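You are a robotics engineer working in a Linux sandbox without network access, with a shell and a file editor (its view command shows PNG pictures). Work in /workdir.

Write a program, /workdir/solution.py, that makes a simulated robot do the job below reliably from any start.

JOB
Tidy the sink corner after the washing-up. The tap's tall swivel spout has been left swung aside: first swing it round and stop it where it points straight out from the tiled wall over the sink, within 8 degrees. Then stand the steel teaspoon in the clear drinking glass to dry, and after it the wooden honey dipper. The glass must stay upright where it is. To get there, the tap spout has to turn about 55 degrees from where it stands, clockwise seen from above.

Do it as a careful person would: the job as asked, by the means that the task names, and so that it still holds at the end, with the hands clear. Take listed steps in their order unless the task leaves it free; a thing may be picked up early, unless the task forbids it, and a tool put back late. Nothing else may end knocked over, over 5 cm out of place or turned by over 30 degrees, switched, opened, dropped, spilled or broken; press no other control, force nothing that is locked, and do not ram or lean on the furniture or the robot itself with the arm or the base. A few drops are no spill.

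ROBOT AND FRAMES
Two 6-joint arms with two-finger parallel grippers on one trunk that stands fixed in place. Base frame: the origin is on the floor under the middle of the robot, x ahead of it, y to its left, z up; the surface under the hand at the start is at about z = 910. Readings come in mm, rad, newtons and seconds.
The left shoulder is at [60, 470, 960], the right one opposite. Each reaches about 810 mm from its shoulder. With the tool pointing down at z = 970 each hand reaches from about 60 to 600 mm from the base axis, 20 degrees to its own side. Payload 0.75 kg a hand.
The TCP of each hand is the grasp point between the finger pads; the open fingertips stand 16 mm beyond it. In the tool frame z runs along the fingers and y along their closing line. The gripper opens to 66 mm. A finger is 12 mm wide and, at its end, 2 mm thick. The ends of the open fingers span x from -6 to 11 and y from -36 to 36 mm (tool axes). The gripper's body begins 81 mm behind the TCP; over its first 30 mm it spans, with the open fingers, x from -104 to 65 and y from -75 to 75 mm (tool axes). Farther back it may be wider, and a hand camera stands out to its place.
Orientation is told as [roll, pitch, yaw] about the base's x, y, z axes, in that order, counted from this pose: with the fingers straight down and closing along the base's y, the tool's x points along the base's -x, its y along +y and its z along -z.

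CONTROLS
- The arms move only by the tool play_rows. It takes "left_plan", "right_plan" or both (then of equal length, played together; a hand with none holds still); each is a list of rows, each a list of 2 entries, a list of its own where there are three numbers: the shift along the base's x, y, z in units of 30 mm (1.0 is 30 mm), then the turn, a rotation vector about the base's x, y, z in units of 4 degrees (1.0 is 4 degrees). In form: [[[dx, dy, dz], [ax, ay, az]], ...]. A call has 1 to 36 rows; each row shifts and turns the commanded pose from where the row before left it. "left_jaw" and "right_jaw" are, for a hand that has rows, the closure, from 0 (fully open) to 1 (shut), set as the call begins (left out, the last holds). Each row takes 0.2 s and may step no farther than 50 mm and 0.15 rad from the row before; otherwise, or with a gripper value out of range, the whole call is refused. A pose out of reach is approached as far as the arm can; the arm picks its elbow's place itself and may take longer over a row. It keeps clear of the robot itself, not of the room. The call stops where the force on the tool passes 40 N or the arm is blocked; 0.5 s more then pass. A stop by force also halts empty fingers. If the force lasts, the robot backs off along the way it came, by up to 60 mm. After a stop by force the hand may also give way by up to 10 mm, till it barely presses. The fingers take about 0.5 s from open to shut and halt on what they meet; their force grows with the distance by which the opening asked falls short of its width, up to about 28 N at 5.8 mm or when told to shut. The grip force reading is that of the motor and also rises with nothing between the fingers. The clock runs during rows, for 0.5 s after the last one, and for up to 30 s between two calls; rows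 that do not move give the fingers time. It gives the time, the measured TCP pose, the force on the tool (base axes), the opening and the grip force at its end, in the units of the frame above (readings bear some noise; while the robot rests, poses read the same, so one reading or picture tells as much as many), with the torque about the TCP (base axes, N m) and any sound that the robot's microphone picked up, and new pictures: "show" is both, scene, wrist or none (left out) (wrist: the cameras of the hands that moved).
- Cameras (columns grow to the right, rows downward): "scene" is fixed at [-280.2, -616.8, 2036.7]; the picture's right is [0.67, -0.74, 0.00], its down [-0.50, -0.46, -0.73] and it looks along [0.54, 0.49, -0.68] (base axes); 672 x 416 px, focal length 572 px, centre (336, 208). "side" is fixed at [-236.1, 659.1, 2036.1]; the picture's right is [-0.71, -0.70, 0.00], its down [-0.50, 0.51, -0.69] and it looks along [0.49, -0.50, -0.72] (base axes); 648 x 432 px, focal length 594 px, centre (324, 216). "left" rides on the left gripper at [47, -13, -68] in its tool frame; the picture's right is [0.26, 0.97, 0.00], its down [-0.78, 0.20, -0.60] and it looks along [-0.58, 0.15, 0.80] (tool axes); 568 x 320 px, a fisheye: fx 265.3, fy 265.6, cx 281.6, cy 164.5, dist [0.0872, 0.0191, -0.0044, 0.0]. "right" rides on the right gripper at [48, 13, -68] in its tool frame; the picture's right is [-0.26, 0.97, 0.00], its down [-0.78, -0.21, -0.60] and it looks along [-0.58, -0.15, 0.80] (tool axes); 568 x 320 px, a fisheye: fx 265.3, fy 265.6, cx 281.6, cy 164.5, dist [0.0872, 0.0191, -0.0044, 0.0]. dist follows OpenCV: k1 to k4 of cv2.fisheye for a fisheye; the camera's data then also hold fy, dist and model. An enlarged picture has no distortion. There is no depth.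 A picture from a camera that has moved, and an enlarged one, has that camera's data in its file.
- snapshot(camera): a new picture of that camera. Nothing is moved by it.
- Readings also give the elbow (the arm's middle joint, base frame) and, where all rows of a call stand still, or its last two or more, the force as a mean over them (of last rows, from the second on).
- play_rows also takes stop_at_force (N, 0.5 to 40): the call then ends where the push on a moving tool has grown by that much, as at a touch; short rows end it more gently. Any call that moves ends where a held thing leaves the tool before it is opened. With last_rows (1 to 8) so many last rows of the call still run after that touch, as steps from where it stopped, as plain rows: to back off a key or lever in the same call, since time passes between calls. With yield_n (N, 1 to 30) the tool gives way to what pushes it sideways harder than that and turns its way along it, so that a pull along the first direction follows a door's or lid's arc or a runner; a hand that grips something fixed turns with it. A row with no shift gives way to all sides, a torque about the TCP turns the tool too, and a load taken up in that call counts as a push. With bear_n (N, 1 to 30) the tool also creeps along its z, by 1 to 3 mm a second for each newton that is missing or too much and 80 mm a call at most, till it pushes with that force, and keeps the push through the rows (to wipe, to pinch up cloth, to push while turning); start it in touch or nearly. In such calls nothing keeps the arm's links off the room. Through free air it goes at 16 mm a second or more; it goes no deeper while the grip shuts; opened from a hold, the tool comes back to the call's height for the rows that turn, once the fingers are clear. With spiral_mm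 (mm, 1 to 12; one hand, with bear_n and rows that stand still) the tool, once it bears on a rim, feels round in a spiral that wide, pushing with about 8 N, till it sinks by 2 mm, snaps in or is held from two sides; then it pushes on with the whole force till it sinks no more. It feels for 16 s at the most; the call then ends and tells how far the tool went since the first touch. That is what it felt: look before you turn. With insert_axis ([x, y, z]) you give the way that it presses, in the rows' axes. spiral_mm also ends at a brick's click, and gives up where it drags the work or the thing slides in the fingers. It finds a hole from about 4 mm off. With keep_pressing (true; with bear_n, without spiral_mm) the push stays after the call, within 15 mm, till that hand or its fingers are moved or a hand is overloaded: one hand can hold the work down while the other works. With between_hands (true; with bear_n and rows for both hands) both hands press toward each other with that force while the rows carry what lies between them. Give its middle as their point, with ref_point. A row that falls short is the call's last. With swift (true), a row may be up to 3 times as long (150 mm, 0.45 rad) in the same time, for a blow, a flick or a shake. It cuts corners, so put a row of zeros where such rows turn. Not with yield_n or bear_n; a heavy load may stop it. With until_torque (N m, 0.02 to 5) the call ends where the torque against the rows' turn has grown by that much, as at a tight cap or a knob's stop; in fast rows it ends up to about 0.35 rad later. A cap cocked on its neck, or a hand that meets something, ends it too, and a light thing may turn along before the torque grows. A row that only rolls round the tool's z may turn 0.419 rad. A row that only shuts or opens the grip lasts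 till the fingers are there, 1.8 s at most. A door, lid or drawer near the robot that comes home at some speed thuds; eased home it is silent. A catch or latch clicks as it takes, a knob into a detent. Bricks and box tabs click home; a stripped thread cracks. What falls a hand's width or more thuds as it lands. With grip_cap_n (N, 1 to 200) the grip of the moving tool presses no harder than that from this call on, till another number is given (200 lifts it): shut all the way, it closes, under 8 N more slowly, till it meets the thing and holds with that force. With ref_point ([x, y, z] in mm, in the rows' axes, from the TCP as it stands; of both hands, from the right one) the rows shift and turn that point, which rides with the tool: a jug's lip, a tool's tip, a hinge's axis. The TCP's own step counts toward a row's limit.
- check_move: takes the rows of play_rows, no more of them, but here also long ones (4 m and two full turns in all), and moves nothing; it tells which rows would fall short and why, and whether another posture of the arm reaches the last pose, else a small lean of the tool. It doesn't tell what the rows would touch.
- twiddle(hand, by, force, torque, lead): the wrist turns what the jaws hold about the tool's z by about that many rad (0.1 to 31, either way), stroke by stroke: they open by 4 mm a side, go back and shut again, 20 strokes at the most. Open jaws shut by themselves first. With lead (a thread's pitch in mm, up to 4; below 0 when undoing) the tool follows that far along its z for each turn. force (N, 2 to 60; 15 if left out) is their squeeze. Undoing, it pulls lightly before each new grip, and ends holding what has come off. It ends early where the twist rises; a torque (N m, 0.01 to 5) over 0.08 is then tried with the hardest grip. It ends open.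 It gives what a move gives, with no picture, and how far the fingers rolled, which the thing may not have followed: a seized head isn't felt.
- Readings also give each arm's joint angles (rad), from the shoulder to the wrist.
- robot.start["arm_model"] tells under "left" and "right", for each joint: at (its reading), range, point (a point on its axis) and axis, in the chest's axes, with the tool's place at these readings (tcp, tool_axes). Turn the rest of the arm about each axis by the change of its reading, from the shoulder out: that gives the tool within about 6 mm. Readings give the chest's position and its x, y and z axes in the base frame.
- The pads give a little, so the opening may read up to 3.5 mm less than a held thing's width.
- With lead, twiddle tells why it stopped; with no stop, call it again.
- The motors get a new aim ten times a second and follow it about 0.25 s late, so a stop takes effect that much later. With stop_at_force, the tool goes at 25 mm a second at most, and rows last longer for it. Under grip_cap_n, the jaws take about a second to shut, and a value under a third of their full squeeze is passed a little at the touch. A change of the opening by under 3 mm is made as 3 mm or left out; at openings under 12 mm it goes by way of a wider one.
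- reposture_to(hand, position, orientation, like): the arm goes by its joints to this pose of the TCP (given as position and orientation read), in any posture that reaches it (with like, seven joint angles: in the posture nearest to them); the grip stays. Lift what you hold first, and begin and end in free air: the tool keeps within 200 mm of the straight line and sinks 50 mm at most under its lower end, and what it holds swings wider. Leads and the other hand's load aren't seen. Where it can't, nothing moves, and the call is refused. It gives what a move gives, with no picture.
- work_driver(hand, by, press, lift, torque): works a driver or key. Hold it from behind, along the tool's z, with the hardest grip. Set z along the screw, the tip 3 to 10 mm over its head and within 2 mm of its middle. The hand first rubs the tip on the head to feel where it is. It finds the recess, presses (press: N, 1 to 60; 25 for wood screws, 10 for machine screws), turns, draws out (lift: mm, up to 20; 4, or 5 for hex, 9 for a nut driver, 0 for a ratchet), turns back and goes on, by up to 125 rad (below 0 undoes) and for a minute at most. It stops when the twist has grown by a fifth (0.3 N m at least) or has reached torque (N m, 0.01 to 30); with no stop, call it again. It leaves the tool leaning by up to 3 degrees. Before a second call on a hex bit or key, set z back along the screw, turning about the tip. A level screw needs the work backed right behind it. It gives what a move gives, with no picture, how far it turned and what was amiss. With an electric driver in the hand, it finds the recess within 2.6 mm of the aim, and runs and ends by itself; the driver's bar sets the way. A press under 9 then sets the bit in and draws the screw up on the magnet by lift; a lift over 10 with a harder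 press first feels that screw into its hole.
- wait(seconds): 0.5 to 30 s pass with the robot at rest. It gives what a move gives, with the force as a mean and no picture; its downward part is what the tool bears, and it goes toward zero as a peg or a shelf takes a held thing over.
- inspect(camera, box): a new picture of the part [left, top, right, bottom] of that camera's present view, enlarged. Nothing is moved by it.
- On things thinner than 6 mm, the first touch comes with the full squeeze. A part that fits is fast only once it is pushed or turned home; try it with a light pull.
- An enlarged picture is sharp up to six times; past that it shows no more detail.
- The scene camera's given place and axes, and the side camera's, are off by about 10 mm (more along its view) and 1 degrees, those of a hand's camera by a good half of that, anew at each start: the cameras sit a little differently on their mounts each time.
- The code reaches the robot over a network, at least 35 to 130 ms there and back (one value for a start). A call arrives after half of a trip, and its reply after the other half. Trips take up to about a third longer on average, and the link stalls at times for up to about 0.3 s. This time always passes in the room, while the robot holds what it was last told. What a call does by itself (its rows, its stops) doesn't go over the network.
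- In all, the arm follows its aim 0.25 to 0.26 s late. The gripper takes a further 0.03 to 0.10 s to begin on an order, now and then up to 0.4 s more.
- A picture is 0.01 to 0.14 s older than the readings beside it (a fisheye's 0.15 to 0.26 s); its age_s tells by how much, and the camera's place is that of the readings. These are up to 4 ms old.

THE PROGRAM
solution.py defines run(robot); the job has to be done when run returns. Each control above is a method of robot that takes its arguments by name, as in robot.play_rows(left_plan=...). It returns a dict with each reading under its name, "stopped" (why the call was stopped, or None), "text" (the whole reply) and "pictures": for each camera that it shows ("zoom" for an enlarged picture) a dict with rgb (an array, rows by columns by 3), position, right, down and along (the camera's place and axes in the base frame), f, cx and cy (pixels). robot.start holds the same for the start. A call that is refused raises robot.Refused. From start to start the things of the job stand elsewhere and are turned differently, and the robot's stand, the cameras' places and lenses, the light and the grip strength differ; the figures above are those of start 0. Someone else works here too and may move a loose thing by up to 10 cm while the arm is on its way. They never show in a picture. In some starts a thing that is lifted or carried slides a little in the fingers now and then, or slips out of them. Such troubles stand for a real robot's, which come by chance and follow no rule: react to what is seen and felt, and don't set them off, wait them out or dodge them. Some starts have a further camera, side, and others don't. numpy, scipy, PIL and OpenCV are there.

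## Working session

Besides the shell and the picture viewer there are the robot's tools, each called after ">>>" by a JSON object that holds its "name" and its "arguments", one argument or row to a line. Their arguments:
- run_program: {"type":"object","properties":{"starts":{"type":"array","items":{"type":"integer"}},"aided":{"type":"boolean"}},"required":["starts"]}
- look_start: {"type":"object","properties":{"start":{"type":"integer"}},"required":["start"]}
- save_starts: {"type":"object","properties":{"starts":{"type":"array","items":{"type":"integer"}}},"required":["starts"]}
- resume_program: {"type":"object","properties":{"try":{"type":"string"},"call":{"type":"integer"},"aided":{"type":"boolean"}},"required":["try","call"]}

Start 0 reads:
time_s: 0.0
left_position: [300.2, 469.9, 1157.7]
left_orientation: [0.0, 0.007, 0.0]
left_force: [-1.1, -0.3, 0.7]
left_moment: [-0.03, 0.04, 0.0]
left_width: 66.0
left_grip_force: 0.0
left_joint angles: [0.0, -0.337, 0.0, 1.587, 0.0, 1.901, 0.0]
left_elbow: [17.0, 470.0, 1263.0]
right_position: [300.4, -470.2, 1158.1]
right_orientation: [0.001, 0.007, -0.003]
right_force: [0.7, 0.0, -0.8]
right_moment: [0.01, 0.02, 0.04]
right_width: 66.0
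right_grip_force: 0.1
right_joint angles: [-0.002, -0.335, 0.0, 1.585, 0.002, 1.901, 0.002]
right_elbow: [16.9, -469.9, 1263.0]
chest position: [-0.0, 0.0, 960.1]
chest axes: [[1.0, 0.0, 0.0], [0.0, 1.0, 0.0], [0.0, 0.0, 1.0]]
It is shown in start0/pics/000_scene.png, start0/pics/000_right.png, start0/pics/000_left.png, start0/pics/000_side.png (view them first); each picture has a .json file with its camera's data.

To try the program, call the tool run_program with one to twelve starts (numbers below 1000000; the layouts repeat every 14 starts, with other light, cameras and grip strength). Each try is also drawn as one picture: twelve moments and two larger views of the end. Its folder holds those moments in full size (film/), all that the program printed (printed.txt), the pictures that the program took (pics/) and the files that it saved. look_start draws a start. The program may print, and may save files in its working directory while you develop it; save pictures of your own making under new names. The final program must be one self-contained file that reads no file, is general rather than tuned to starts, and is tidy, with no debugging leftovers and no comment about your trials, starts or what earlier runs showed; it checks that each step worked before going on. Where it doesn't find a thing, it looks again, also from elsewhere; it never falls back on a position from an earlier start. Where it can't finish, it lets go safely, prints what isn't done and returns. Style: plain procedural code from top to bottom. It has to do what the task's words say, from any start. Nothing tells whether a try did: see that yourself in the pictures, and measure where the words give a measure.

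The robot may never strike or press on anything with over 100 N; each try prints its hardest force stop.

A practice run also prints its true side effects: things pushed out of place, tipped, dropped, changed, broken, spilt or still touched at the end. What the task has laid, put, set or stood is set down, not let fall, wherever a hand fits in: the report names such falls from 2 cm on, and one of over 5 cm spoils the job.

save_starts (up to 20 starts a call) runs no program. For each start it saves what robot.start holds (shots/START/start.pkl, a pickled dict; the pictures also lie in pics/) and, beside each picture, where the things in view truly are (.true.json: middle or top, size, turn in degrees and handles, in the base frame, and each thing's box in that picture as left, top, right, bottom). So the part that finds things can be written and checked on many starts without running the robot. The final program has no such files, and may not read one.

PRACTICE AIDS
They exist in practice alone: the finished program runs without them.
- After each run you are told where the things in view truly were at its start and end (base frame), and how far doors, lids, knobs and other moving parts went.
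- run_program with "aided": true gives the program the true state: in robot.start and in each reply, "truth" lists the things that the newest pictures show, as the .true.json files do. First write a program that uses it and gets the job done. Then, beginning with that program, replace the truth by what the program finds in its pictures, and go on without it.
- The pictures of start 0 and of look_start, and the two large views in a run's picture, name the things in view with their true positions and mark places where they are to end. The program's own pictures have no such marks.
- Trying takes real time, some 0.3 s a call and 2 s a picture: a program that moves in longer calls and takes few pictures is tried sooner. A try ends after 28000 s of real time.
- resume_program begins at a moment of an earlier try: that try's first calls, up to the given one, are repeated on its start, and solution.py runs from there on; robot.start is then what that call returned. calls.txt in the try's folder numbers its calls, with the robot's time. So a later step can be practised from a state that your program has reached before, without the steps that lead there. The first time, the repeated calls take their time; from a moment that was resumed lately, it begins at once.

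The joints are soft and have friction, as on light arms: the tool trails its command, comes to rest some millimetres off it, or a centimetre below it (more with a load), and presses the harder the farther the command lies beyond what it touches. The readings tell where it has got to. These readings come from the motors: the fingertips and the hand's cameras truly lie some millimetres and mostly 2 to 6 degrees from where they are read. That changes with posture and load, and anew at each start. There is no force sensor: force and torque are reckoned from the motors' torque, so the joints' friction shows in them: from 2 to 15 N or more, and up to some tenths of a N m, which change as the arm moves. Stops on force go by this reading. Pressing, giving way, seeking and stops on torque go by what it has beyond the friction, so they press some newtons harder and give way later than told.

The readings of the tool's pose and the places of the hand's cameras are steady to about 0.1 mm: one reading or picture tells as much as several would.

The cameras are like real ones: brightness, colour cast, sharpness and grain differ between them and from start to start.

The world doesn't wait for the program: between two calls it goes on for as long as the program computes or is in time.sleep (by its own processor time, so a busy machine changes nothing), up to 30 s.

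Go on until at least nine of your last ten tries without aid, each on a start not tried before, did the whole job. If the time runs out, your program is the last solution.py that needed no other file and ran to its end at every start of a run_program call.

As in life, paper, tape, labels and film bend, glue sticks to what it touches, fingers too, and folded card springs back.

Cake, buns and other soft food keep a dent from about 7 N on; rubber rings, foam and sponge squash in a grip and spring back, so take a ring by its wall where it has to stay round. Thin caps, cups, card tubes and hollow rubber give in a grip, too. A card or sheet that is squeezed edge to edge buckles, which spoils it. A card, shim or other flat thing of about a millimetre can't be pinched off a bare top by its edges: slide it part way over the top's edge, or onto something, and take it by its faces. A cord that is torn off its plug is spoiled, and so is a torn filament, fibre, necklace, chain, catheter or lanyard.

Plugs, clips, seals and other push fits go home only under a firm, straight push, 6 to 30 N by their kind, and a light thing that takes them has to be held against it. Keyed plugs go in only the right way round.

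```bash
cd /workdir; ls -laR . | head -50; cat start0/pics/*.json; nproc; free -g; python3 -c "import cv2, scipy, numpy, sys; print(cv2.__version__, scipy.__version__, numpy.__version__, sys.version)"; pip list 2>/dev/null
```

```text
.:
total 16
drwxr-xr-x  4 agent agent 4096 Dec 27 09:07 .
drwxr-xr-x 22 root  root  4096 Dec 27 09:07 ..
drwxr-xr-x  2 agent agent 4096 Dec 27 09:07 pics
drwxr-xr-x  3 agent agent 4096 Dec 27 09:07 start0

./pics:
total 8
drwxr-xr-x 2 agent agent 4096 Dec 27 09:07 .
drwxr-xr-x 4 agent agent 4096 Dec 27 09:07 ..

./start0:
total 12
drwxr-xr-x 3 agent agent 4096 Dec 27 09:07 .
drwxr-xr-x 4 agent agent 4096 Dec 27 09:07 ..
drwxr-xr-x 2 agent agent 4096 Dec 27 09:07 pics

./start0/pics:
total 1352
drwxr-xr-x 2 agent agent   4096 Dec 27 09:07 .
drwxr-xr-x 3 agent agent   4096 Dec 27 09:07 ..
-rw-r--r-- 1 agent agent    269 Jan  1  1970 000_left.json
-rw-r--r-- 1 agent agent 280304 Jan  1  1970 000_left.png
-rw-r--r-- 1 agent agent    272 Jan  1  1970 000_right.json
-rw-r--r-- 1 agent agent 234330 Jan  1  1970 000_right.png
-rw-r--r-- 1 agent agent    198 Jan  1  1970 000_scene.json
-rw-r--r-- 1 agent agent 409219 Jan  1  1970 000_scene.png
-rw-r--r-- 1 agent agent    198 Jan  1  1970 000_side.json
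-rw-r--r-- 1 agent agent 426187 Jan  1  1970 000_side.png
{"position": [252.9, 457.5, 1225.4], "right": [-0.2553, 0.9668, 0.0009], "down": [0.7798, 0.2054, 0.5914], "along": [0.5716, 0.1517, -0.8064], "f": 265.3, "cx": 281.6, "cy": 164.5, "fy": 265.6, "dist": [0.0872, 0.0191, -0.0044, 0.0], "model": "fisheye", "age_s": 0.222}{"position": [253.9, -458.1, 1225.8], "right": [0.2605, 0.9654, -0.0022], "down": [0.7788, -0.2088, 0.5915], "along": [0.5706, -0.1558, -0.8063], "f": 265.3, "cx": 281.6, "cy": 164.5, "fy": 265.6, "dist": [0.0872, 0.0191, -0.0044, 0.0], "model": "fisheye", "age_s": 0.201}{"position": [-280.2, -616.8, 2036.7], "right": [0.6725, -0.7401, 0.0], "down": [-0.5046, -0.4585, -0.7315], "along": [0.5414, 0.4919, -0.6819], "f": 571.5, "cx": 336.0, "cy": 208.0, "age_s": 0.078}{"position": [-236.1, 659.1, 2036.1], "right": [-0.7142, -0.6999, 0.0], "down": [-0.5045, 0.5148, -0.6931], "along": [0.4852, -0.4951, -0.7208], "f": 593.5, "cx": 324.0, "cy": 216.0, "age_s": 0.064}2
               total        used        free      shared  buff/cache   available
Mem:               3           0           3           0           0           3
Swap:              0           0           0
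4.12.0 1.16.1 2.3.5 3.13.15 (main, Aug  5 2026, 12:25:43) [GCC 15.3.0]
```

View /workdir/start0/pics/000_scene.png

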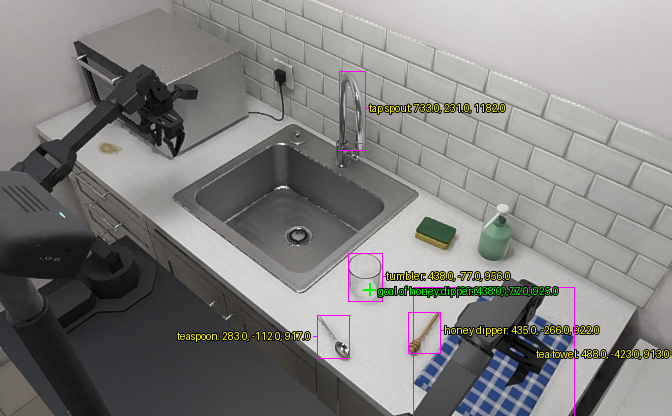

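View /workdir/start0/pics/000_side.png

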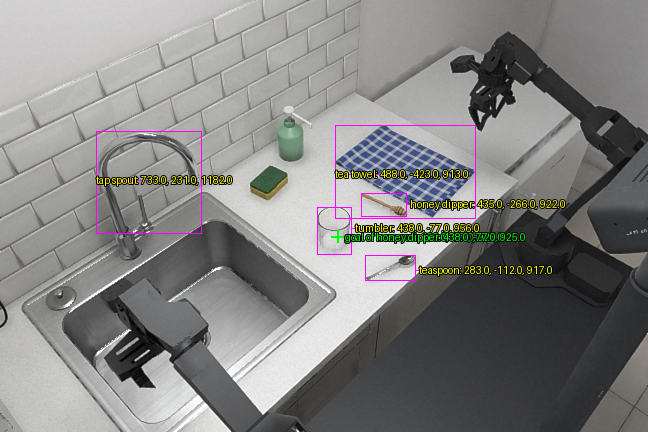

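View /workdir/start0/pics/000_left.png

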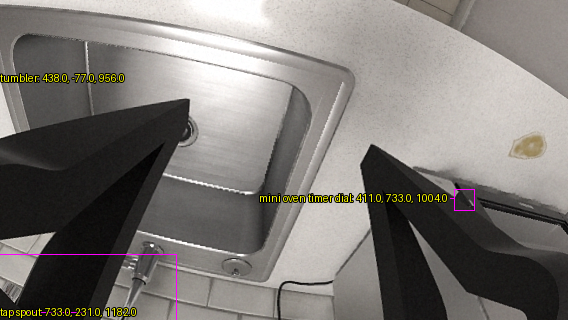

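View /workdir/start0/pics/000_right.png

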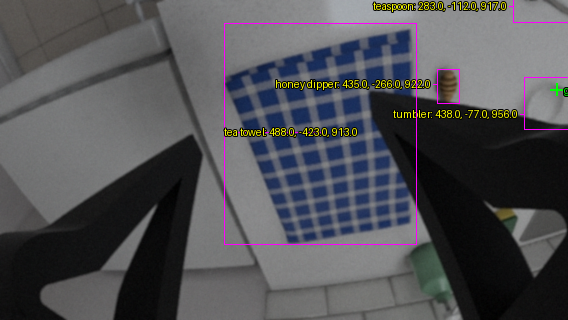

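>>> {"name": "save_starts", "arguments": {
  "starts": [0,1,2,3,4,5,6,7,8,9,10,11,12,13]
}}

```text
shots/0: start.pkl, pics/000_scene.true.json, pics/000_right.true.json, pics/000_left.true.json, pics/000_side.true.json
shots/1: start.pkl, pics/000_scene.true.json, pics/000_right.true.json, pics/000_left.true.json, pics/000_side.true.json
shots/2: start.pkl, pics/000_scene.true.json, pics/000_right.true.json, pics/000_left.true.json, pics/000_side.true.json
shots/3: start.pkl, pics/000_scene.true.json, pics/000_right.true.json, pics/000_left.true.json, pics/000_side.true.json
shots/4: start.pkl, pics/000_scene.true.json, pics/000_right.true.json, pics/000_left.true.json, pics/000_side.true.json
shots/5: start.pkl, pics/000_scene.true.json, pics/000_right.true.json, pics/000_left.true.json, pics/000_side.true.json
shots/6: start.pkl, pics/000_scene.true.json, pics/000_right.true.json, pics/000_left.true.json, pics/000_side.true.json
shots/7: start.pkl, pics/000_scene.true.json, pics/000_right.true.json, pics/000_left.true.json, pics/000_side.true.json
shots/8: start.pkl, pics/000_scene.true.json, pics/000_right.true.json, pics/000_left.true.json, pics/000_side.true.json
shots/9: start.pkl, pics/000_scene.true.json, pics/000_right.true.json, pics/000_left.true.json, pics/000_side.true.json
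shots/10: start.pkl, pics/000_scene.true.json, pics/000_right.true.json, pics/000_left.true.json, pics/000_side.true.json
shots/11: start.pkl, pics/000_scene.true.json, pics/000_right.true.json, pics/000_left.true.json, pics/000_side.true.json
shots/12: start.pkl, pics/000_scene.true.json, pics/000_right.true.json, pics/000_left.true.json, pics/000_side.true.json
shots/13: start.pkl, pics/000_scene.true.json, pics/000_right.true.json, pics/000_left.true.json, pics/000_side.true.json
```

```bash
cd /workdir; ls shots/0/pics; cat shots/0/pics/000_scene.true.json; echo; python3 -c "
import pickle
s=pickle.load(open('shots/0/start.pkl','rb'))
for k,v in s.items():
    if k=='pictures':
        for c,p in v.items(): print(c,{a:(b if a!='rgb' else b.shape) for a,b in p.items()})
    else: print(k,repr(v))
"
```

```text
000_left.json
000_left.png
000_left.true.json
000_right.json
000_right.png
000_right.true.json
000_scene.json
000_scene.png
000_scene.true.json
000_side.json
000_side.png
000_side.true.json
{"time_s": 0.0, "things": [{"name": "tap spout", "centre": [733.0, 231.0, 1182.0], "handles": [[669.0, 139.0, 1146.0]], "moves": "turns", "axis": [0.0, 0.0, 1.0], "pivot": [778.0, 295.0, 1002.0], "now": 55.0, "shut_open": [0.0, 60.0], "box": [339, 71, 365, 150]}, {"name": "teaspoon", "centre": [283.0, -112.0, 917.0], "size": [140.0, 29.0, 14.0], "yaw": -109.0, "tilt": 0, "foot_top_z": [910.0, 924.0], "handles": [[289.0, -94.0, 917.0]], "box": [317, 315, 349, 358]}, {"name": "tumbler", "centre": [438.0, -77.0, 956.0], "size": [80.0, 78.0, 92.0], "yaw": -24.0, "tilt": 0, "foot_top_z": [910.0, 1002.0], "box": [348, 253, 382, 301]}, {"name": "honey dipper", "centre": [435.0, -266.0, 922.0], "size": [140.0, 24.0, 24.0], "yaw": -173.0, "tilt": 0, "foot_top_z": [910.0, 934.0], "box":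 [408, 312, 440, 353]}, {"name": "tea towel", "centre": [488.0, -423.0, 913.0], "corners": [[661.0, -529.0, 911.0], [644.0, -302.0, 912.0], [313.0, -321.0, 911.0], [335.0, -551.0, 911.0]], "top_z": 926.0, "own_corners": [[313.0, -321.0, 911.0], [316.0, -326.0, 913.0], [322.0, -324.0, 914.0], [327.0, -324.0, 916.0]], "lies_open": 0.27, "box": [413, 287, 574, 416]}, {"name": "mini oven timer dial", "centre": [411.0, 733.0, 1004.0], "handles": [[412.0, 733.0, 1004.0]], "moves": "turns", "axis": [1.0, 0.0, 0.0], "pivot": [421.0, 733.0, 1004.0], "now": 0.0, "shut_open": [0.0, 270.0]}]}
stopped None
text 'time_s: 0.0\nleft_position: [300.2, 469.9, 1157.7]\nleft_orientation: [0.0, 0.007, 0.0]\nleft_force: [-1.1, -0.3, 0.7]\nleft_moment: [-0.03, 0.04, 0.0]\nleft_width: 66.0\nleft_grip_force: 0.0\nleft_joint angles: [0.0, -0.337, 0.0, 1.587, 0.0, 1.901, 0.0]\nleft_elbow: [17.0, 470.0, 1263.0]\nright_position: [300.4, -470.2, 1158.1]\nright_orientation: [0.001, 0.007, -0.003]\nright_force: [0.7, 0.0, -0.8]\nright_moment: [0.01, 0.02, 0.04]\nright_width: 66.0\nright_grip_force: 0.1\nright_joint angles: [-0.002, -0.335, 0.0, 1.585, 0.002, 1.901, 0.002]\nright_elbow: [16.9, -469.9, 1263.0]\nchest position: [-0.0, 0.0, 960.1]\nchest axes: [[1.0, 0.0, 0.0], [0.0, 1.0, 0.0], [0.0, 0.0, 1.0]]'
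time_s 0.0
left_position [300.2, 469.9, 1157.7]
left_orientation [0.0, 0.007, 0.0]
left_force [-1.1, -0.3, 0.7]
left_moment [-0.03, 0.04, 0.0]
left_width 66.0
left_grip_force 0.0
left_joint angles [0.0, -0.337, 0.0, 1.587, 0.0, 1.901, 0.0]
left_elbow [17.0, 470.0, 1263.0]
right_position [300.4, -470.2, 1158.1]
right_orientation [0.001, 0.007, -0.003]
right_force [0.7, 0.0, -0.8]
right_moment [0.01, 0.02, 0.04]
right_width 66.0
right_grip_force 0.1
right_joint angles [-0.002, -0.335, 0.0, 1.585, 0.002, 1.901, 0.002]
right_elbow [16.9, -469.9, 1263.0]
chest position [-0.0, 0.0, 960.1]
chest axes [[1.0, 0.0, 0.0], [0.0, 1.0, 0.0], [0.0, 0.0, 1.0]]
scene {'position': array([-280.2, -616.8, 2036.7]), 'right': array([ 0.6725, -0.7401,  0.    ]), 'down': array([-0.5046, -0.4585, -0.7315]), 'along': array([ 0.5414,  0.4919, -0.6819]), 'f': 571.5, 'cx': 336.0, 'cy': 208.0, 'age_s': 0.078, 'rgb': (416, 672, 3)}
right {'position': array([ 253.9, -458.1, 1225.8]), 'right': array([ 0.2605,  0.9654, -0.0022]), 'down': array([ 0.7788, -0.2088,  0.5915]), 'along': array([ 0.5706, -0.1558, -0.8063]), 'f': 265.3, 'cx': 281.6, 'cy': 164.5, 'fy': 265.6, 'dist': array([ 0.0872,  0.0191, -0.0044,  0.    ]), 'model': 'fisheye', 'age_s': 0.201, 'rgb': (320, 568, 3)}
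left {'position': array([ 252.9,  457.5, 1225.4]), 'right': array([-2.553e-01,  9.668e-01,  9.000e-04]), 'down': array([0.7798, 0.2054, 0.5914]), 'along': array([ 0.5716,  0.1517, -0.8064]), 'f': 265.3, 'cx': 281.6, 'cy': 164.5, 'fy': 265.6, 'dist': array([ 0.0872,  0.0191, -0.0044,  0.    ]), 'model': 'fisheye', 'age_s': 0.222, 'rgb': (320, 568, 3)}
side {'position': array([-236.1,  659.1, 2036.1]), 'right': array([-0.7142, -0.6999,  0.    ]), 'down': array([-0.5045,  0.5148, -0.6931]), 'along': array([ 0.4852, -0.4951, -0.7208]), 'f': 593.5, 'cx': 324.0, 'cy': 216.0, 'age_s': 0.064, 'rgb': (432, 648, 3)}
arm_model {'left': {'at': [0.00035, -0.3365, 0.0, 1.58598, -0.00087, 1.89979, -0.00052], 'range': [[-3.05433, 3.05433], [-1.81514, 1.22173], [0.0, 0.0], [0.03491, 3.10669], [-3.05433, 3.05433], [-1.8326, 2.19911], [-3.05433, 3.05433]], 'point': [[60.0, 470.0, -48.0], [60.0, 470.0, 0.0], [60.0, 470.0, 0.0], [17.1, 470.0, 302.8], [206.9, 469.9, 366.0], [301.8, 469.9, 397.6], [301.0, 470.0, 292.8]], 'axis': [[0.0, 0.0, -1.0], [0.0003, 1.0, 0.0], [0.0, 0.0, 0.0], [0.0003, 1.0, 0.0], [-0.9488, 0.0003, -0.3158], [0.0001, 1.0, 0.0008], [0.0077, -0.0008, 1.0]], 'slides': [False, False, False, False, False, False, False], 'tcp': [300.3, 470.1, 197.8], 'tool_axes': [[-1.0, -0.0001, 0.0069], [-0.0001, 1.0, 0.0008], [-0.0069, 0.0008, -1.0]]}, 'right': {'at': [-0.00122, -0.33563, 0.0, 1.58406, 0.00122, 1.90101, 0.00227], 'range': [[-3.05433, 3.05433], [-1.81514, 1.22173], [0.0, 0.0], [0.03491, 3.10669], [-3.05433, 3.05433], [-1.8326, 2.19911], [-3.05433, 3.05433]], 'point': [[60.0, -470.0, -48.1], [60.0, -470.0, 0.0], [60.0, -470.0, 0.0], [17.4, -470.0, 302.9], [207.1, -470.2, 366.2], [301.9, -470.3, 397.9], [301.1, -470.2, 293.2]], 'axis': [[0.0, 0.0, 1.0], [0.0011, 1.0, 0.0], [0.0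, 0.0, 0.0], [0.0011, 1.0, 0.0], [0.9485, -0.0011, 0.3169], [0.0008, 1.0, 0.0011], [-0.0078, 0.0011, -1.0]], 'slides': [False, False, False, False, False, False, False], 'tcp': [300.5, -470.1, 198.2], 'tool_axes': [[-1.0, 0.0038, 0.007], [0.0038, 1.0, 0.0011], [-0.007, 0.0011, -1.0]]}}
```

```bash
cd /workdir; cat > tools.py <<'E'
import json,pickle,glob,numpy as np
def truth(s):
    d={}
    for f in sorted(glob.glob(f'/workdir/shots/{s}/pics/*.true.json')):
        for t in json.load(open(f))['things']:
            d.setdefault(t['name'],t)
    return d
def start(s): return pickle.load(open(f'/workdir/shots/{s}/start.pkl','rb'))
E
python3 -c "
from tools import *
for s in range(14):
    d=truth(s); st=start(s)
    print('==',s, list(st['pictures']), st['left_position'], st['right_position'], st['pictures']['scene']['position'], st['pictures']['scene']['rgb'].shape, st['chest position'])
    for n,t in d.items():
        print('   ',n,{k:v for k,v in t.items() if k in ('centre','handles','pivot','now','shut_open','size','yaw','tilt','foot_top_z')})
"
python3 -c "
from tools import *
from PIL import Image
for k in range(2):
  W=Image.new('RGB',(700*3,450*3))
  for i in range(9):
    s=k*9+i
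    if s>13: break
    W.paste(Image.fromarray(start(s)['pictures']['scene']['rgb']),(700*(i%3),450*(i//3)))
  W.save(f'pics/sc{k}.png')
"
```

```text
== 0 ['scene', 'right', 'left', 'side'] [300.2, 469.9, 1157.7] [300.4, -470.2, 1158.1] [-280.2 -616.8 2036.7] (416, 672, 3) [-0.0, 0.0, 960.1]
    tap spout {'centre': [733.0, 231.0, 1182.0], 'handles': [[669.0, 139.0, 1146.0]], 'pivot': [778.0, 295.0, 1002.0], 'now': 55.0, 'shut_open': [0.0, 60.0]}
    teaspoon {'centre': [283.0, -112.0, 917.0], 'size': [140.0, 29.0, 14.0], 'yaw': -109.0, 'tilt': 0, 'foot_top_z': [910.0, 924.0], 'handles': [[289.0, -94.0, 917.0]]}
    tumbler {'centre': [438.0, -77.0, 956.0], 'size': [80.0, 78.0, 92.0], 'yaw': -24.0, 'tilt': 0, 'foot_top_z': [910.0, 1002.0]}
    honey dipper {'centre': [435.0, -266.0, 922.0], 'size': [140.0, 24.0, 24.0], 'yaw': -173.0, 'tilt': 0, 'foot_top_z': [910.0, 934.0]}
    tea towel {'centre': [488.0, -423.0, 913.0]}
    mini oven timer dial {'centre': [411.0, 733.0, 1004.0], 'handles': [[412.0, 733.0, 1004.0]], 'pivot': [421.0, 733.0, 1004.0], 'now': 0.0, 'shut_open': [0.0, 270.0]}
== 1 ['scene', 'right', 'left', 'side'] [300.3, 470.0, 1158.1] [300.2, -470.2, 1158.7] [ 295.3  533.3 1890.5] (416, 672, 3) [-0.1, -0.1, 959.9]
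    tap spout {'centre': [733.0, 281.0, 1182.0], 'handles': [[669.0, 189.0, 1146.0]], 'pivot': [778.0, 345.0, 1002.0], 'now': 55.0, 'shut_open': [0.0, 60.0]}
    teaspoon {'centre': [264.0, 28.0, 917.0], 'size': [140.0, 29.0, 14.0], 'yaw': -81.0, 'tilt': 0, 'foot_top_z': [910.0, 924.0], 'handles': [[261.0, 47.0, 917.0]]}
    tumbler {'centre': [358.0, 22.0, 956.0], 'size': [80.0, 78.0, 92.0], 'yaw': 50.0, 'tilt': 0, 'foot_top_z': [910.0, 1002.0]}
    honey dipper {'centre': [368.0, -120.0, 922.0], 'size': [140.0, 24.0, 24.0], 'yaw': -158.0, 'tilt': 0, 'foot_top_z': [910.0, 934.0]}
    tea towel {'centre': [488.0, -373.0, 913.0]}
    mini oven temperature dial {'centre': [411.0, 784.0, 1102.0], 'handles': [[412.0, 784.0, 1102.0]], 'pivot': [421.0, 784.0, 1102.0], 'now': 0.0, 'shut_open': [0.0, 270.0]}
    mini oven timer dial {'centre': [411.0, 784.0, 1004.0], 'handles': [[412.0, 784.0, 1004.0]], 'pivot': [421.0, 784.0, 1004.0], 'now': 0.0, 'shut_open': [0.0, 270.0]}
== 2 ['scene', 'right', 'left', 'side'] [300.0, 469.8, 1158.1] [300.6, -470.3, 1158.3] [ 265.4  709.5 1717.8] (416, 672, 3) [0.0, -0.0, 960.1]
    tap spout {'centre': [733.0, 281.0, 1182.0], 'handles': [[669.0, 189.0, 1146.0]], 'pivot': [778.0, 345.0, 1002.0], 'now': 55.0, 'shut_open': [0.0, 60.0]}
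    teaspoon {'centre': [269.0, -125.0, 917.0], 'size': [140.0, 29.0, 14.0], 'yaw': 54.0, 'tilt': 0, 'foot_top_z': [910.0, 924.0], 'handles': [[258.0, -141.0, 917.0]]}
    tumbler {'centre': [271.0, 40.0, 956.0], 'size': [80.0, 78.0, 92.0], 'yaw': 125.0, 'tilt': 0, 'foot_top_z': [910.0, 1002.0]}
    honey dipper {'centre': [428.0, -113.0, 922.0], 'size': [140.0, 24.0, 24.0], 'yaw': -87.0, 'tilt': 0, 'foot_top_z': [910.0, 934.0]}
    tea towel {'centre': [488.0, -373.0, 913.0]}
    mini oven timer dial {'centre': [411.0, 784.0, 1004.0], 'handles': [[412.0, 784.0, 1004.0]], 'pivot': [421.0, 784.0, 1004.0], 'now': 0.0, 'shut_open': [0.0, 270.0]}
== 3 ['scene', 'right', 'left', 'side'] [300.5, 470.1, 1157.7] [300.4, -470.3, 1158.5] [-257.7  829.9 1834.5] (416, 672, 3) [0.0, 0.1, 959.9]
    tap spout {'centre': [733.0, 281.0, 1182.0], 'handles': [[669.0, 189.0, 1146.0]], 'pivot': [778.0, 345.0, 1002.0], 'now': 55.0, 'shut_open': [0.0, 60.0]}
    teaspoon {'centre': [349.0, -45.0, 917.0], 'size': [140.0, 29.0, 14.0], 'yaw': 60.0, 'tilt': 0, 'foot_top_z': [910.0, 924.0], 'handles': [[339.0, -62.0, 917.0]]}
    tumbler {'centre': [537.0, 11.0, 956.0], 'size': [80.0, 78.0, 92.0], 'yaw': 170.0, 'tilt': 0, 'foot_top_z': [910.0, 1002.0]}
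    honey dipper {'centre': [469.0, -142.0, 922.0], 'size': [140.0, 24.0, 24.0], 'yaw': -53.0, 'tilt': 0, 'foot_top_z': [910.0, 934.0]}
    tea towel {'centre': [488.0, -373.0, 913.0]}
    mini oven temperature dial {'centre': [411.0, 784.0, 1102.0], 'handles': [[412.0, 784.0, 1102.0]], 'pivot': [421.0, 784.0, 1102.0], 'now': 0.0, 'shut_open': [0.0, 270.0]}
    mini oven timer dial {'centre': [411.0, 784.0, 1004.0], 'handles': [[412.0, 784.0, 1004.0]], 'pivot': [421.0, 784.0, 1004.0], 'now': 0.0, 'shut_open': [0.0, 270.0]}
== 4 ['scene', 'right', 'left', 'side'] [300.1, 469.8, 1158.0] [300.4, -469.8, 1158.7] [-247.2  762.5 1903.5] (416, 672, 3) [0.0, 0.2, 960.1]
    tap spout {'centre': [733.0, 281.0, 1182.0], 'handles': [[669.0, 189.0, 1146.0]], 'pivot': [778.0, 345.0, 1002.0], 'now': 55.0, 'shut_open': [0.0, 60.0]}
    teaspoon {'centre': [433.0, -148.0, 917.0], 'size': [140.0, 29.0, 14.0], 'yaw': 12.0, 'tilt': 0, 'foot_top_z': [910.0, 924.0], 'handles': [[414.0, -152.0, 917.0]]}
    tumbler {'centre': [590.0, 12.0, 956.0], 'size': [80.0, 78.0, 92.0], 'yaw': -42.0, 'tilt': 0, 'foot_top_z': [910.0, 1002.0]}
    honey dipper {'centre': [632.0, -191.0, 922.0], 'size': [140.0, 24.0, 24.0], 'yaw': -22.0, 'tilt': 0, 'foot_top_z': [910.0, 934.0]}
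    tea towel {'centre': [488.0, -373.0, 913.0]}
    mini oven temperature dial {'centre': [411.0, 784.0, 1102.0], 'handles': [[412.0, 784.0, 1102.0]], 'pivot': [421.0, 784.0, 1102.0], 'now': 0.0, 'shut_open': [0.0, 270.0]}
    mini oven timer dial {'centre': [411.0, 784.0, 1004.0], 'handles': [[412.0, 784.0, 1004.0]], 'pivot': [421.0, 784.0, 1004.0], 'now': 0.0, 'shut_open': [0.0, 270.0]}
== 5 ['scene', 'right', 'left', 'side'] [300.4, 469.8, 1158.5] [300.4, -469.7, 1158.8] [ 696.5  735.9 1623.3] (416, 672, 3) [-0.0, 0.0, 960.0]
    tap spout {'centre': [733.0, 281.0, 1182.0], 'handles': [[669.0, 189.0, 1146.0]], 'pivot': [778.0, 345.0, 1002.0], 'now': 55.0, 'shut_open': [0.0, 60.0]}
    teaspoon {'centre': [307.0, -153.0, 917.0], 'size': [140.0, 29.0, 14.0], 'yaw': -40.0, 'tilt': 0, 'foot_top_z': [910.0, 924.0], 'handles': [[292.0, -141.0, 917.0]]}
    tumbler {'centre': [548.0, -1.0, 956.0], 'size': [80.0, 78.0, 92.0], 'yaw': -61.0, 'tilt': 0, 'foot_top_z': [910.0, 1002.0]}
    honey dipper {'centre': [512.0, -223.0, 922.0], 'size': [140.0, 24.0, 24.0], 'yaw': 176.0, 'tilt': 0, 'foot_top_z': [910.0, 934.0]}
    tea towel {'centre': [488.0, -373.0, 913.0]}
    mini oven temperature dial {'centre': [411.0, 784.0, 1102.0], 'handles': [[412.0, 784.0, 1102.0]], 'pivot': [421.0, 784.0, 1102.0], 'now': 0.0, 'shut_open': [0.0, 270.0]}
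    mini oven timer dial {'centre': [411.0, 784.0, 1004.0], 'handles': [[412.0, 784.0, 1004.0]], 'pivot': [421.0, 784.0, 1004.0], 'now': 0.0, 'shut_open': [0.0, 270.0]}
== 6 ['scene', 'right', 'left', 'side'] [300.2, 469.9, 1158.0] [300.6, -470.3, 1158.2] [ 511.4  693.6 1741.5] (416, 672, 3) [-0.0, -0.0, 960.2]
    tap spout {'centre': [733.0, 281.0, 1182.0], 'handles': [[669.0, 189.0, 1146.0]], 'pivot': [778.0, 345.0, 1002.0], 'now': 55.0, 'shut_open': [0.0, 60.0]}
    teaspoon {'centre': [314.0, -37.0, 917.0], 'size': [140.0, 29.0, 14.0], 'yaw': -123.0, 'tilt': 0, 'foot_top_z': [910.0, 924.0], 'handles': [[324.0, -21.0, 917.0]]}
    tumbler {'centre': [569.0, 3.0, 956.0], 'size': [80.0, 78.0, 92.0], 'yaw': -81.0, 'tilt': 0, 'foot_top_z': [910.0, 1002.0]}
    honey dipper {'centre': [474.0, -196.0, 922.0], 'size': [140.0, 24.0, 24.0], 'yaw': 6.0, 'tilt': 0, 'foot_top_z': [910.0, 934.0]}
    tea towel {'centre': [488.0, -373.0, 913.0]}
    mini oven temperature dial {'centre': [411.0, 784.0, 1102.0], 'handles': [[412.0, 784.0, 1102.0]], 'pivot': [421.0, 784.0, 1102.0], 'now': 0.0, 'shut_open': [0.0, 270.0]}
    mini oven timer dial {'centre': [411.0, 784.0, 1004.0], 'handles': [[412.0, 784.0, 1004.0]], 'pivot': [421.0, 784.0, 1004.0], 'now': 0.0, 'shut_open': [0.0, 270.0]}
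== 7 ['scene', 'right', 'left', 'side'] [300.4, 469.4, 1158.1] [300.5, -470.5, 1158.4] [ 408.4  545.1 1901.1] (416, 672, 3) [-0.0, 0.0, 960.0]
    tap spout {'centre': [733.0, 281.0, 1182.0], 'handles': [[669.0, 189.0, 1146.0]], 'pivot': [778.0, 345.0, 1002.0], 'now': 55.0, 'shut_open': [0.0, 60.0]}
    teaspoon {'centre': [402.0, -160.0, 917.0], 'size': [140.0, 29.0, 14.0], 'yaw': 145.0, 'tilt': 0, 'foot_top_z': [910.0, 924.0], 'handles': [[418.0, -171.0, 917.0]]}
    tumbler {'centre': [414.0, -29.0, 956.0], 'size': [80.0, 78.0, 92.0], 'yaw': -38.0, 'tilt': 0, 'foot_top_z': [910.0, 1002.0]}
    honey dipper {'centre': [593.0, -228.0, 922.0], 'size': [140.0, 24.0, 24.0], 'yaw': -174.0, 'tilt': 0, 'foot_top_z': [910.0, 934.0]}
    tea towel {'centre': [488.0, -373.0, 913.0]}
    mini oven temperature dial {'centre': [411.0, 784.0, 1102.0], 'handles': [[412.0, 784.0, 1102.0]], 'pivot': [421.0, 784.0, 1102.0], 'now': 0.0, 'shut_open': [0.0, 270.0]}
    mini oven timer dial {'centre': [411.0, 784.0, 1004.0], 'handles': [[412.0, 784.0, 1004.0]], 'pivot': [421.0, 784.0, 1004.0], 'now': 0.0, 'shut_open': [0.0, 270.0]}
== 8 ['scene', 'right', 'left', 'side'] [300.5, 469.8, 1158.3] [300.9, -469.8, 1158.3] [ 347.7  655.1 1795.8] (416, 672, 3) [0.1, 0.2, 960.1]
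    tap spout {'centre': [733.0, 231.0, 1182.0], 'handles': [[669.0, 139.0, 1146.0]], 'pivot': [778.0, 295.0, 1002.0], 'now': 55.0, 'shut_open': [0.0, 60.0]}
    teaspoon {'centre': [294.0, -25.0, 917.0], 'size': [140.0, 29.0, 14.0], 'yaw': 6.0, 'tilt': 0, 'foot_top_z': [910.0, 924.0], 'handles': [[275.0, -27.0, 917.0]]}
    tumbler {'centre': [455.0, -24.0, 956.0], 'size': [80.0, 78.0, 92.0], 'yaw': 44.0, 'tilt': 0, 'foot_top_z': [910.0, 1002.0]}
    honey dipper {'centre': [399.0, -233.0, 922.0], 'size': [140.0, 24.0, 24.0], 'yaw': 50.0, 'tilt': 0, 'foot_top_z': [910.0, 934.0]}
    mini oven temperature dial {'centre': [411.0, 733.0, 1102.0], 'handles': [[412.0, 733.0, 1102.0]], 'pivot': [421.0, 733.0, 1102.0], 'now': 0.0, 'shut_open': [0.0, 270.0]}
    tea towel {'centre': [488.0, -423.0, 913.0]}
    mini oven timer dial {'centre': [411.0, 733.0, 1004.0], 'handles': [[412.0, 733.0, 1004.0]], 'pivot': [421.0, 733.0, 1004.0], 'now': 0.0, 'shut_open': [0.0, 270.0]}
== 9 ['scene', 'right', 'left', 'side'] [300.2, 470.4, 1158.1] [300.4, -470.3, 1158.3] [  83.   523.6 1837.6] (416, 672, 3) [0.2, 0.2, 959.9]
    tap spout {'centre': [733.0, 281.0, 1182.0], 'handles': [[669.0, 189.0, 1146.0]], 'pivot': [778.0, 345.0, 1002.0], 'now': 55.0, 'shut_open': [0.0, 60.0]}
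    teaspoon {'centre': [312.0, -31.0, 917.0], 'size': [140.0, 29.0, 14.0], 'yaw': -163.0, 'tilt': 0, 'foot_top_z': [910.0, 924.0], 'handles': [[330.0, -25.0, 917.0]]}
    tumbler {'centre': [503.0, -9.0, 956.0], 'size': [80.0, 78.0, 92.0], 'yaw': -1.0, 'tilt': 0, 'foot_top_z': [910.0, 1002.0]}
    honey dipper {'centre': [395.0, -106.0, 922.0], 'size': [140.0, 24.0, 24.0], 'yaw': -10.0, 'tilt': 0, 'foot_top_z': [910.0, 934.0]}
    tea towel {'centre': [488.0, -373.0, 913.0]}
    mini oven temperature dial {'centre': [411.0, 784.0, 1102.0], 'handles': [[412.0, 784.0, 1102.0]], 'pivot': [421.0, 784.0, 1102.0], 'now': 0.0, 'shut_open': [0.0, 270.0]}
    mini oven timer dial {'centre': [411.0, 784.0, 1004.0], 'handles': [[412.0, 784.0, 1004.0]], 'pivot': [421.0, 784.0, 1004.0], 'now': 0.0, 'shut_open': [0.0, 270.0]}
== 10 ['scene', 'right', 'left', 'side'] [300.4, 470.2, 1158.4] [301.0, -469.9, 1158.4] [-103.5 -617.9 1611.8] (416, 672, 3) [-0.0, -0.0, 960.0]
    tap spout {'centre': [733.0, 281.0, 1182.0], 'handles': [[669.0, 189.0, 1146.0]], 'pivot': [778.0, 345.0, 1002.0], 'now': 55.0, 'shut_open': [0.0, 60.0]}
    teaspoon {'centre': [282.0, -126.0, 917.0], 'size': [140.0, 29.0, 14.0], 'yaw': 4.0, 'tilt': 0, 'foot_top_z': [910.0, 924.0], 'handles': [[263.0, -127.0, 917.0]]}
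    tumbler {'centre': [484.0, -88.0, 956.0], 'size': [80.0, 78.0, 92.0], 'yaw': 82.0, 'tilt': 0, 'foot_top_z': [910.0, 1002.0]}
    honey dipper {'centre': [452.0, -167.0, 922.0], 'size': [140.0, 24.0, 24.0], 'yaw': 173.0, 'tilt': 0, 'foot_top_z': [910.0, 934.0]}
    tea towel {'centre': [488.0, -373.0, 913.0]}
    mini oven temperature dial {'centre': [411.0, 784.0, 1102.0], 'handles': [[412.0, 784.0, 1102.0]], 'pivot': [421.0, 784.0, 1102.0], 'now': 0.0, 'shut_open': [0.0, 270.0]}
    mini oven timer dial {'centre': [411.0, 784.0, 1004.0], 'handles': [[412.0, 784.0, 1004.0]], 'pivot': [421.0, 784.0, 1004.0], 'now': 0.0, 'shut_open': [0.0, 270.0]}
== 11 ['scene', 'right', 'left', 'side'] [300.3, 470.0, 1158.5] [300.2, -470.2, 1157.8] [ 460.8  587.1 1861.8] (416, 672, 3) [-0.1, -0.1, 960.0]
    tap spout {'centre': [733.0, 281.0, 1182.0], 'handles': [[669.0, 189.0, 1146.0]], 'pivot': [778.0, 345.0, 1002.0], 'now': 55.0, 'shut_open': [0.0, 60.0]}
    teaspoon {'centre': [369.0, -137.0, 917.0], 'size': [140.0, 29.0, 14.0], 'yaw': -169.0, 'tilt': 0, 'foot_top_z': [910.0, 924.0], 'handles': [[388.0, -133.0, 917.0]]}
    tumbler {'centre': [352.0, 31.0, 956.0], 'size': [80.0, 78.0, 92.0], 'yaw': 19.0, 'tilt': 0, 'foot_top_z': [910.0, 1002.0]}
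    honey dipper {'centre': [521.0, -162.0, 922.0], 'size': [140.0, 24.0, 24.0], 'yaw': -134.0, 'tilt': 0, 'foot_top_z': [910.0, 934.0]}
    tea towel {'centre': [488.0, -373.0, 913.0]}
    mini oven timer dial {'centre': [411.0, 784.0, 1004.0], 'handles': [[412.0, 784.0, 1004.0]], 'pivot': [421.0, 784.0, 1004.0], 'now': 0.0, 'shut_open': [0.0, 270.0]}
== 12 ['scene', 'right', 'left', 'side'] [300.5, 470.3, 1158.2] [300.2, -470.5, 1158.5] [   6.1  437.9 1851.9] (416, 672, 3) [0.0, 0.1, 959.8]
    tap spout {'centre': [733.0, 281.0, 1182.0], 'handles': [[669.0, 189.0, 1146.0]], 'pivot': [778.0, 345.0, 1002.0], 'now': 55.0, 'shut_open': [0.0, 60.0]}
    teaspoon {'centre': [362.0, -90.0, 917.0], 'size': [140.0, 29.0, 14.0], 'yaw': -177.0, 'tilt': 0, 'foot_top_z': [910.0, 924.0], 'handles': [[381.0, -89.0, 917.0]]}
    tumbler {'centre': [507.0, 24.0, 956.0], 'size': [80.0, 78.0, 92.0], 'yaw': 116.0, 'tilt': 0, 'foot_top_z': [910.0, 1002.0]}
    honey dipper {'centre': [548.0, -193.0, 922.0], 'size': [140.0, 24.0, 24.0], 'yaw': 38.0, 'tilt': 0, 'foot_top_z': [910.0, 934.0]}
    tea towel {'centre': [488.0, -373.0, 913.0]}
    mini oven temperature dial {'centre': [411.0, 784.0, 1102.0], 'handles': [[412.0, 784.0, 1102.0]], 'pivot': [421.0, 784.0, 1102.0], 'now': 0.0, 'shut_open': [0.0, 270.0]}
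    mini oven timer dial {'centre': [411.0, 784.0, 1004.0], 'handles': [[412.0, 784.0, 1004.0]], 'pivot': [421.0, 784.0, 1004.0], 'now': 0.0, 'shut_open': [0.0, 270.0]}
== 13 ['scene', 'right', 'left', 'side'] [300.4, 469.8, 1158.5] [300.3, -470.4, 1158.2] [-179.3  438.7 1768.9] (416, 672, 3) [-0.0, 0.1, 959.9]
    tap spout {'centre': [733.0, 331.0, 1182.0], 'handles': [[669.0, 239.0, 1146.0]], 'pivot': [778.0, 395.0, 1002.0], 'now': 55.0, 'shut_open': [0.0, 60.0]}
    teaspoon {'centre': [292.0, -1.0, 917.0], 'size': [140.0, 29.0, 14.0], 'yaw': -129.0, 'tilt': 0, 'foot_top_z': [910.0, 924.0], 'handles': [[304.0, 14.0, 917.0]]}
    tumbler {'centre': [586.0, 61.0, 956.0], 'size': [80.0, 78.0, 92.0], 'yaw': -44.0, 'tilt': 0, 'foot_top_z': [910.0, 1002.0]}
    honey dipper {'centre': [508.0, -103.0, 922.0], 'size': [140.0, 24.0, 24.0], 'yaw': 108.0, 'tilt': 0, 'foot_top_z': [910.0, 934.0]}
    tea towel {'centre': [488.0, -323.0, 913.0]}
    mini oven timer dial {'centre': [411.0, 833.0, 1004.0], 'handles': [[412.0, 833.0, 1004.0]], 'pivot': [421.0, 833.0, 1004.0], 'now': 0.0, 'shut_open': [0.0, 270.0]}
```

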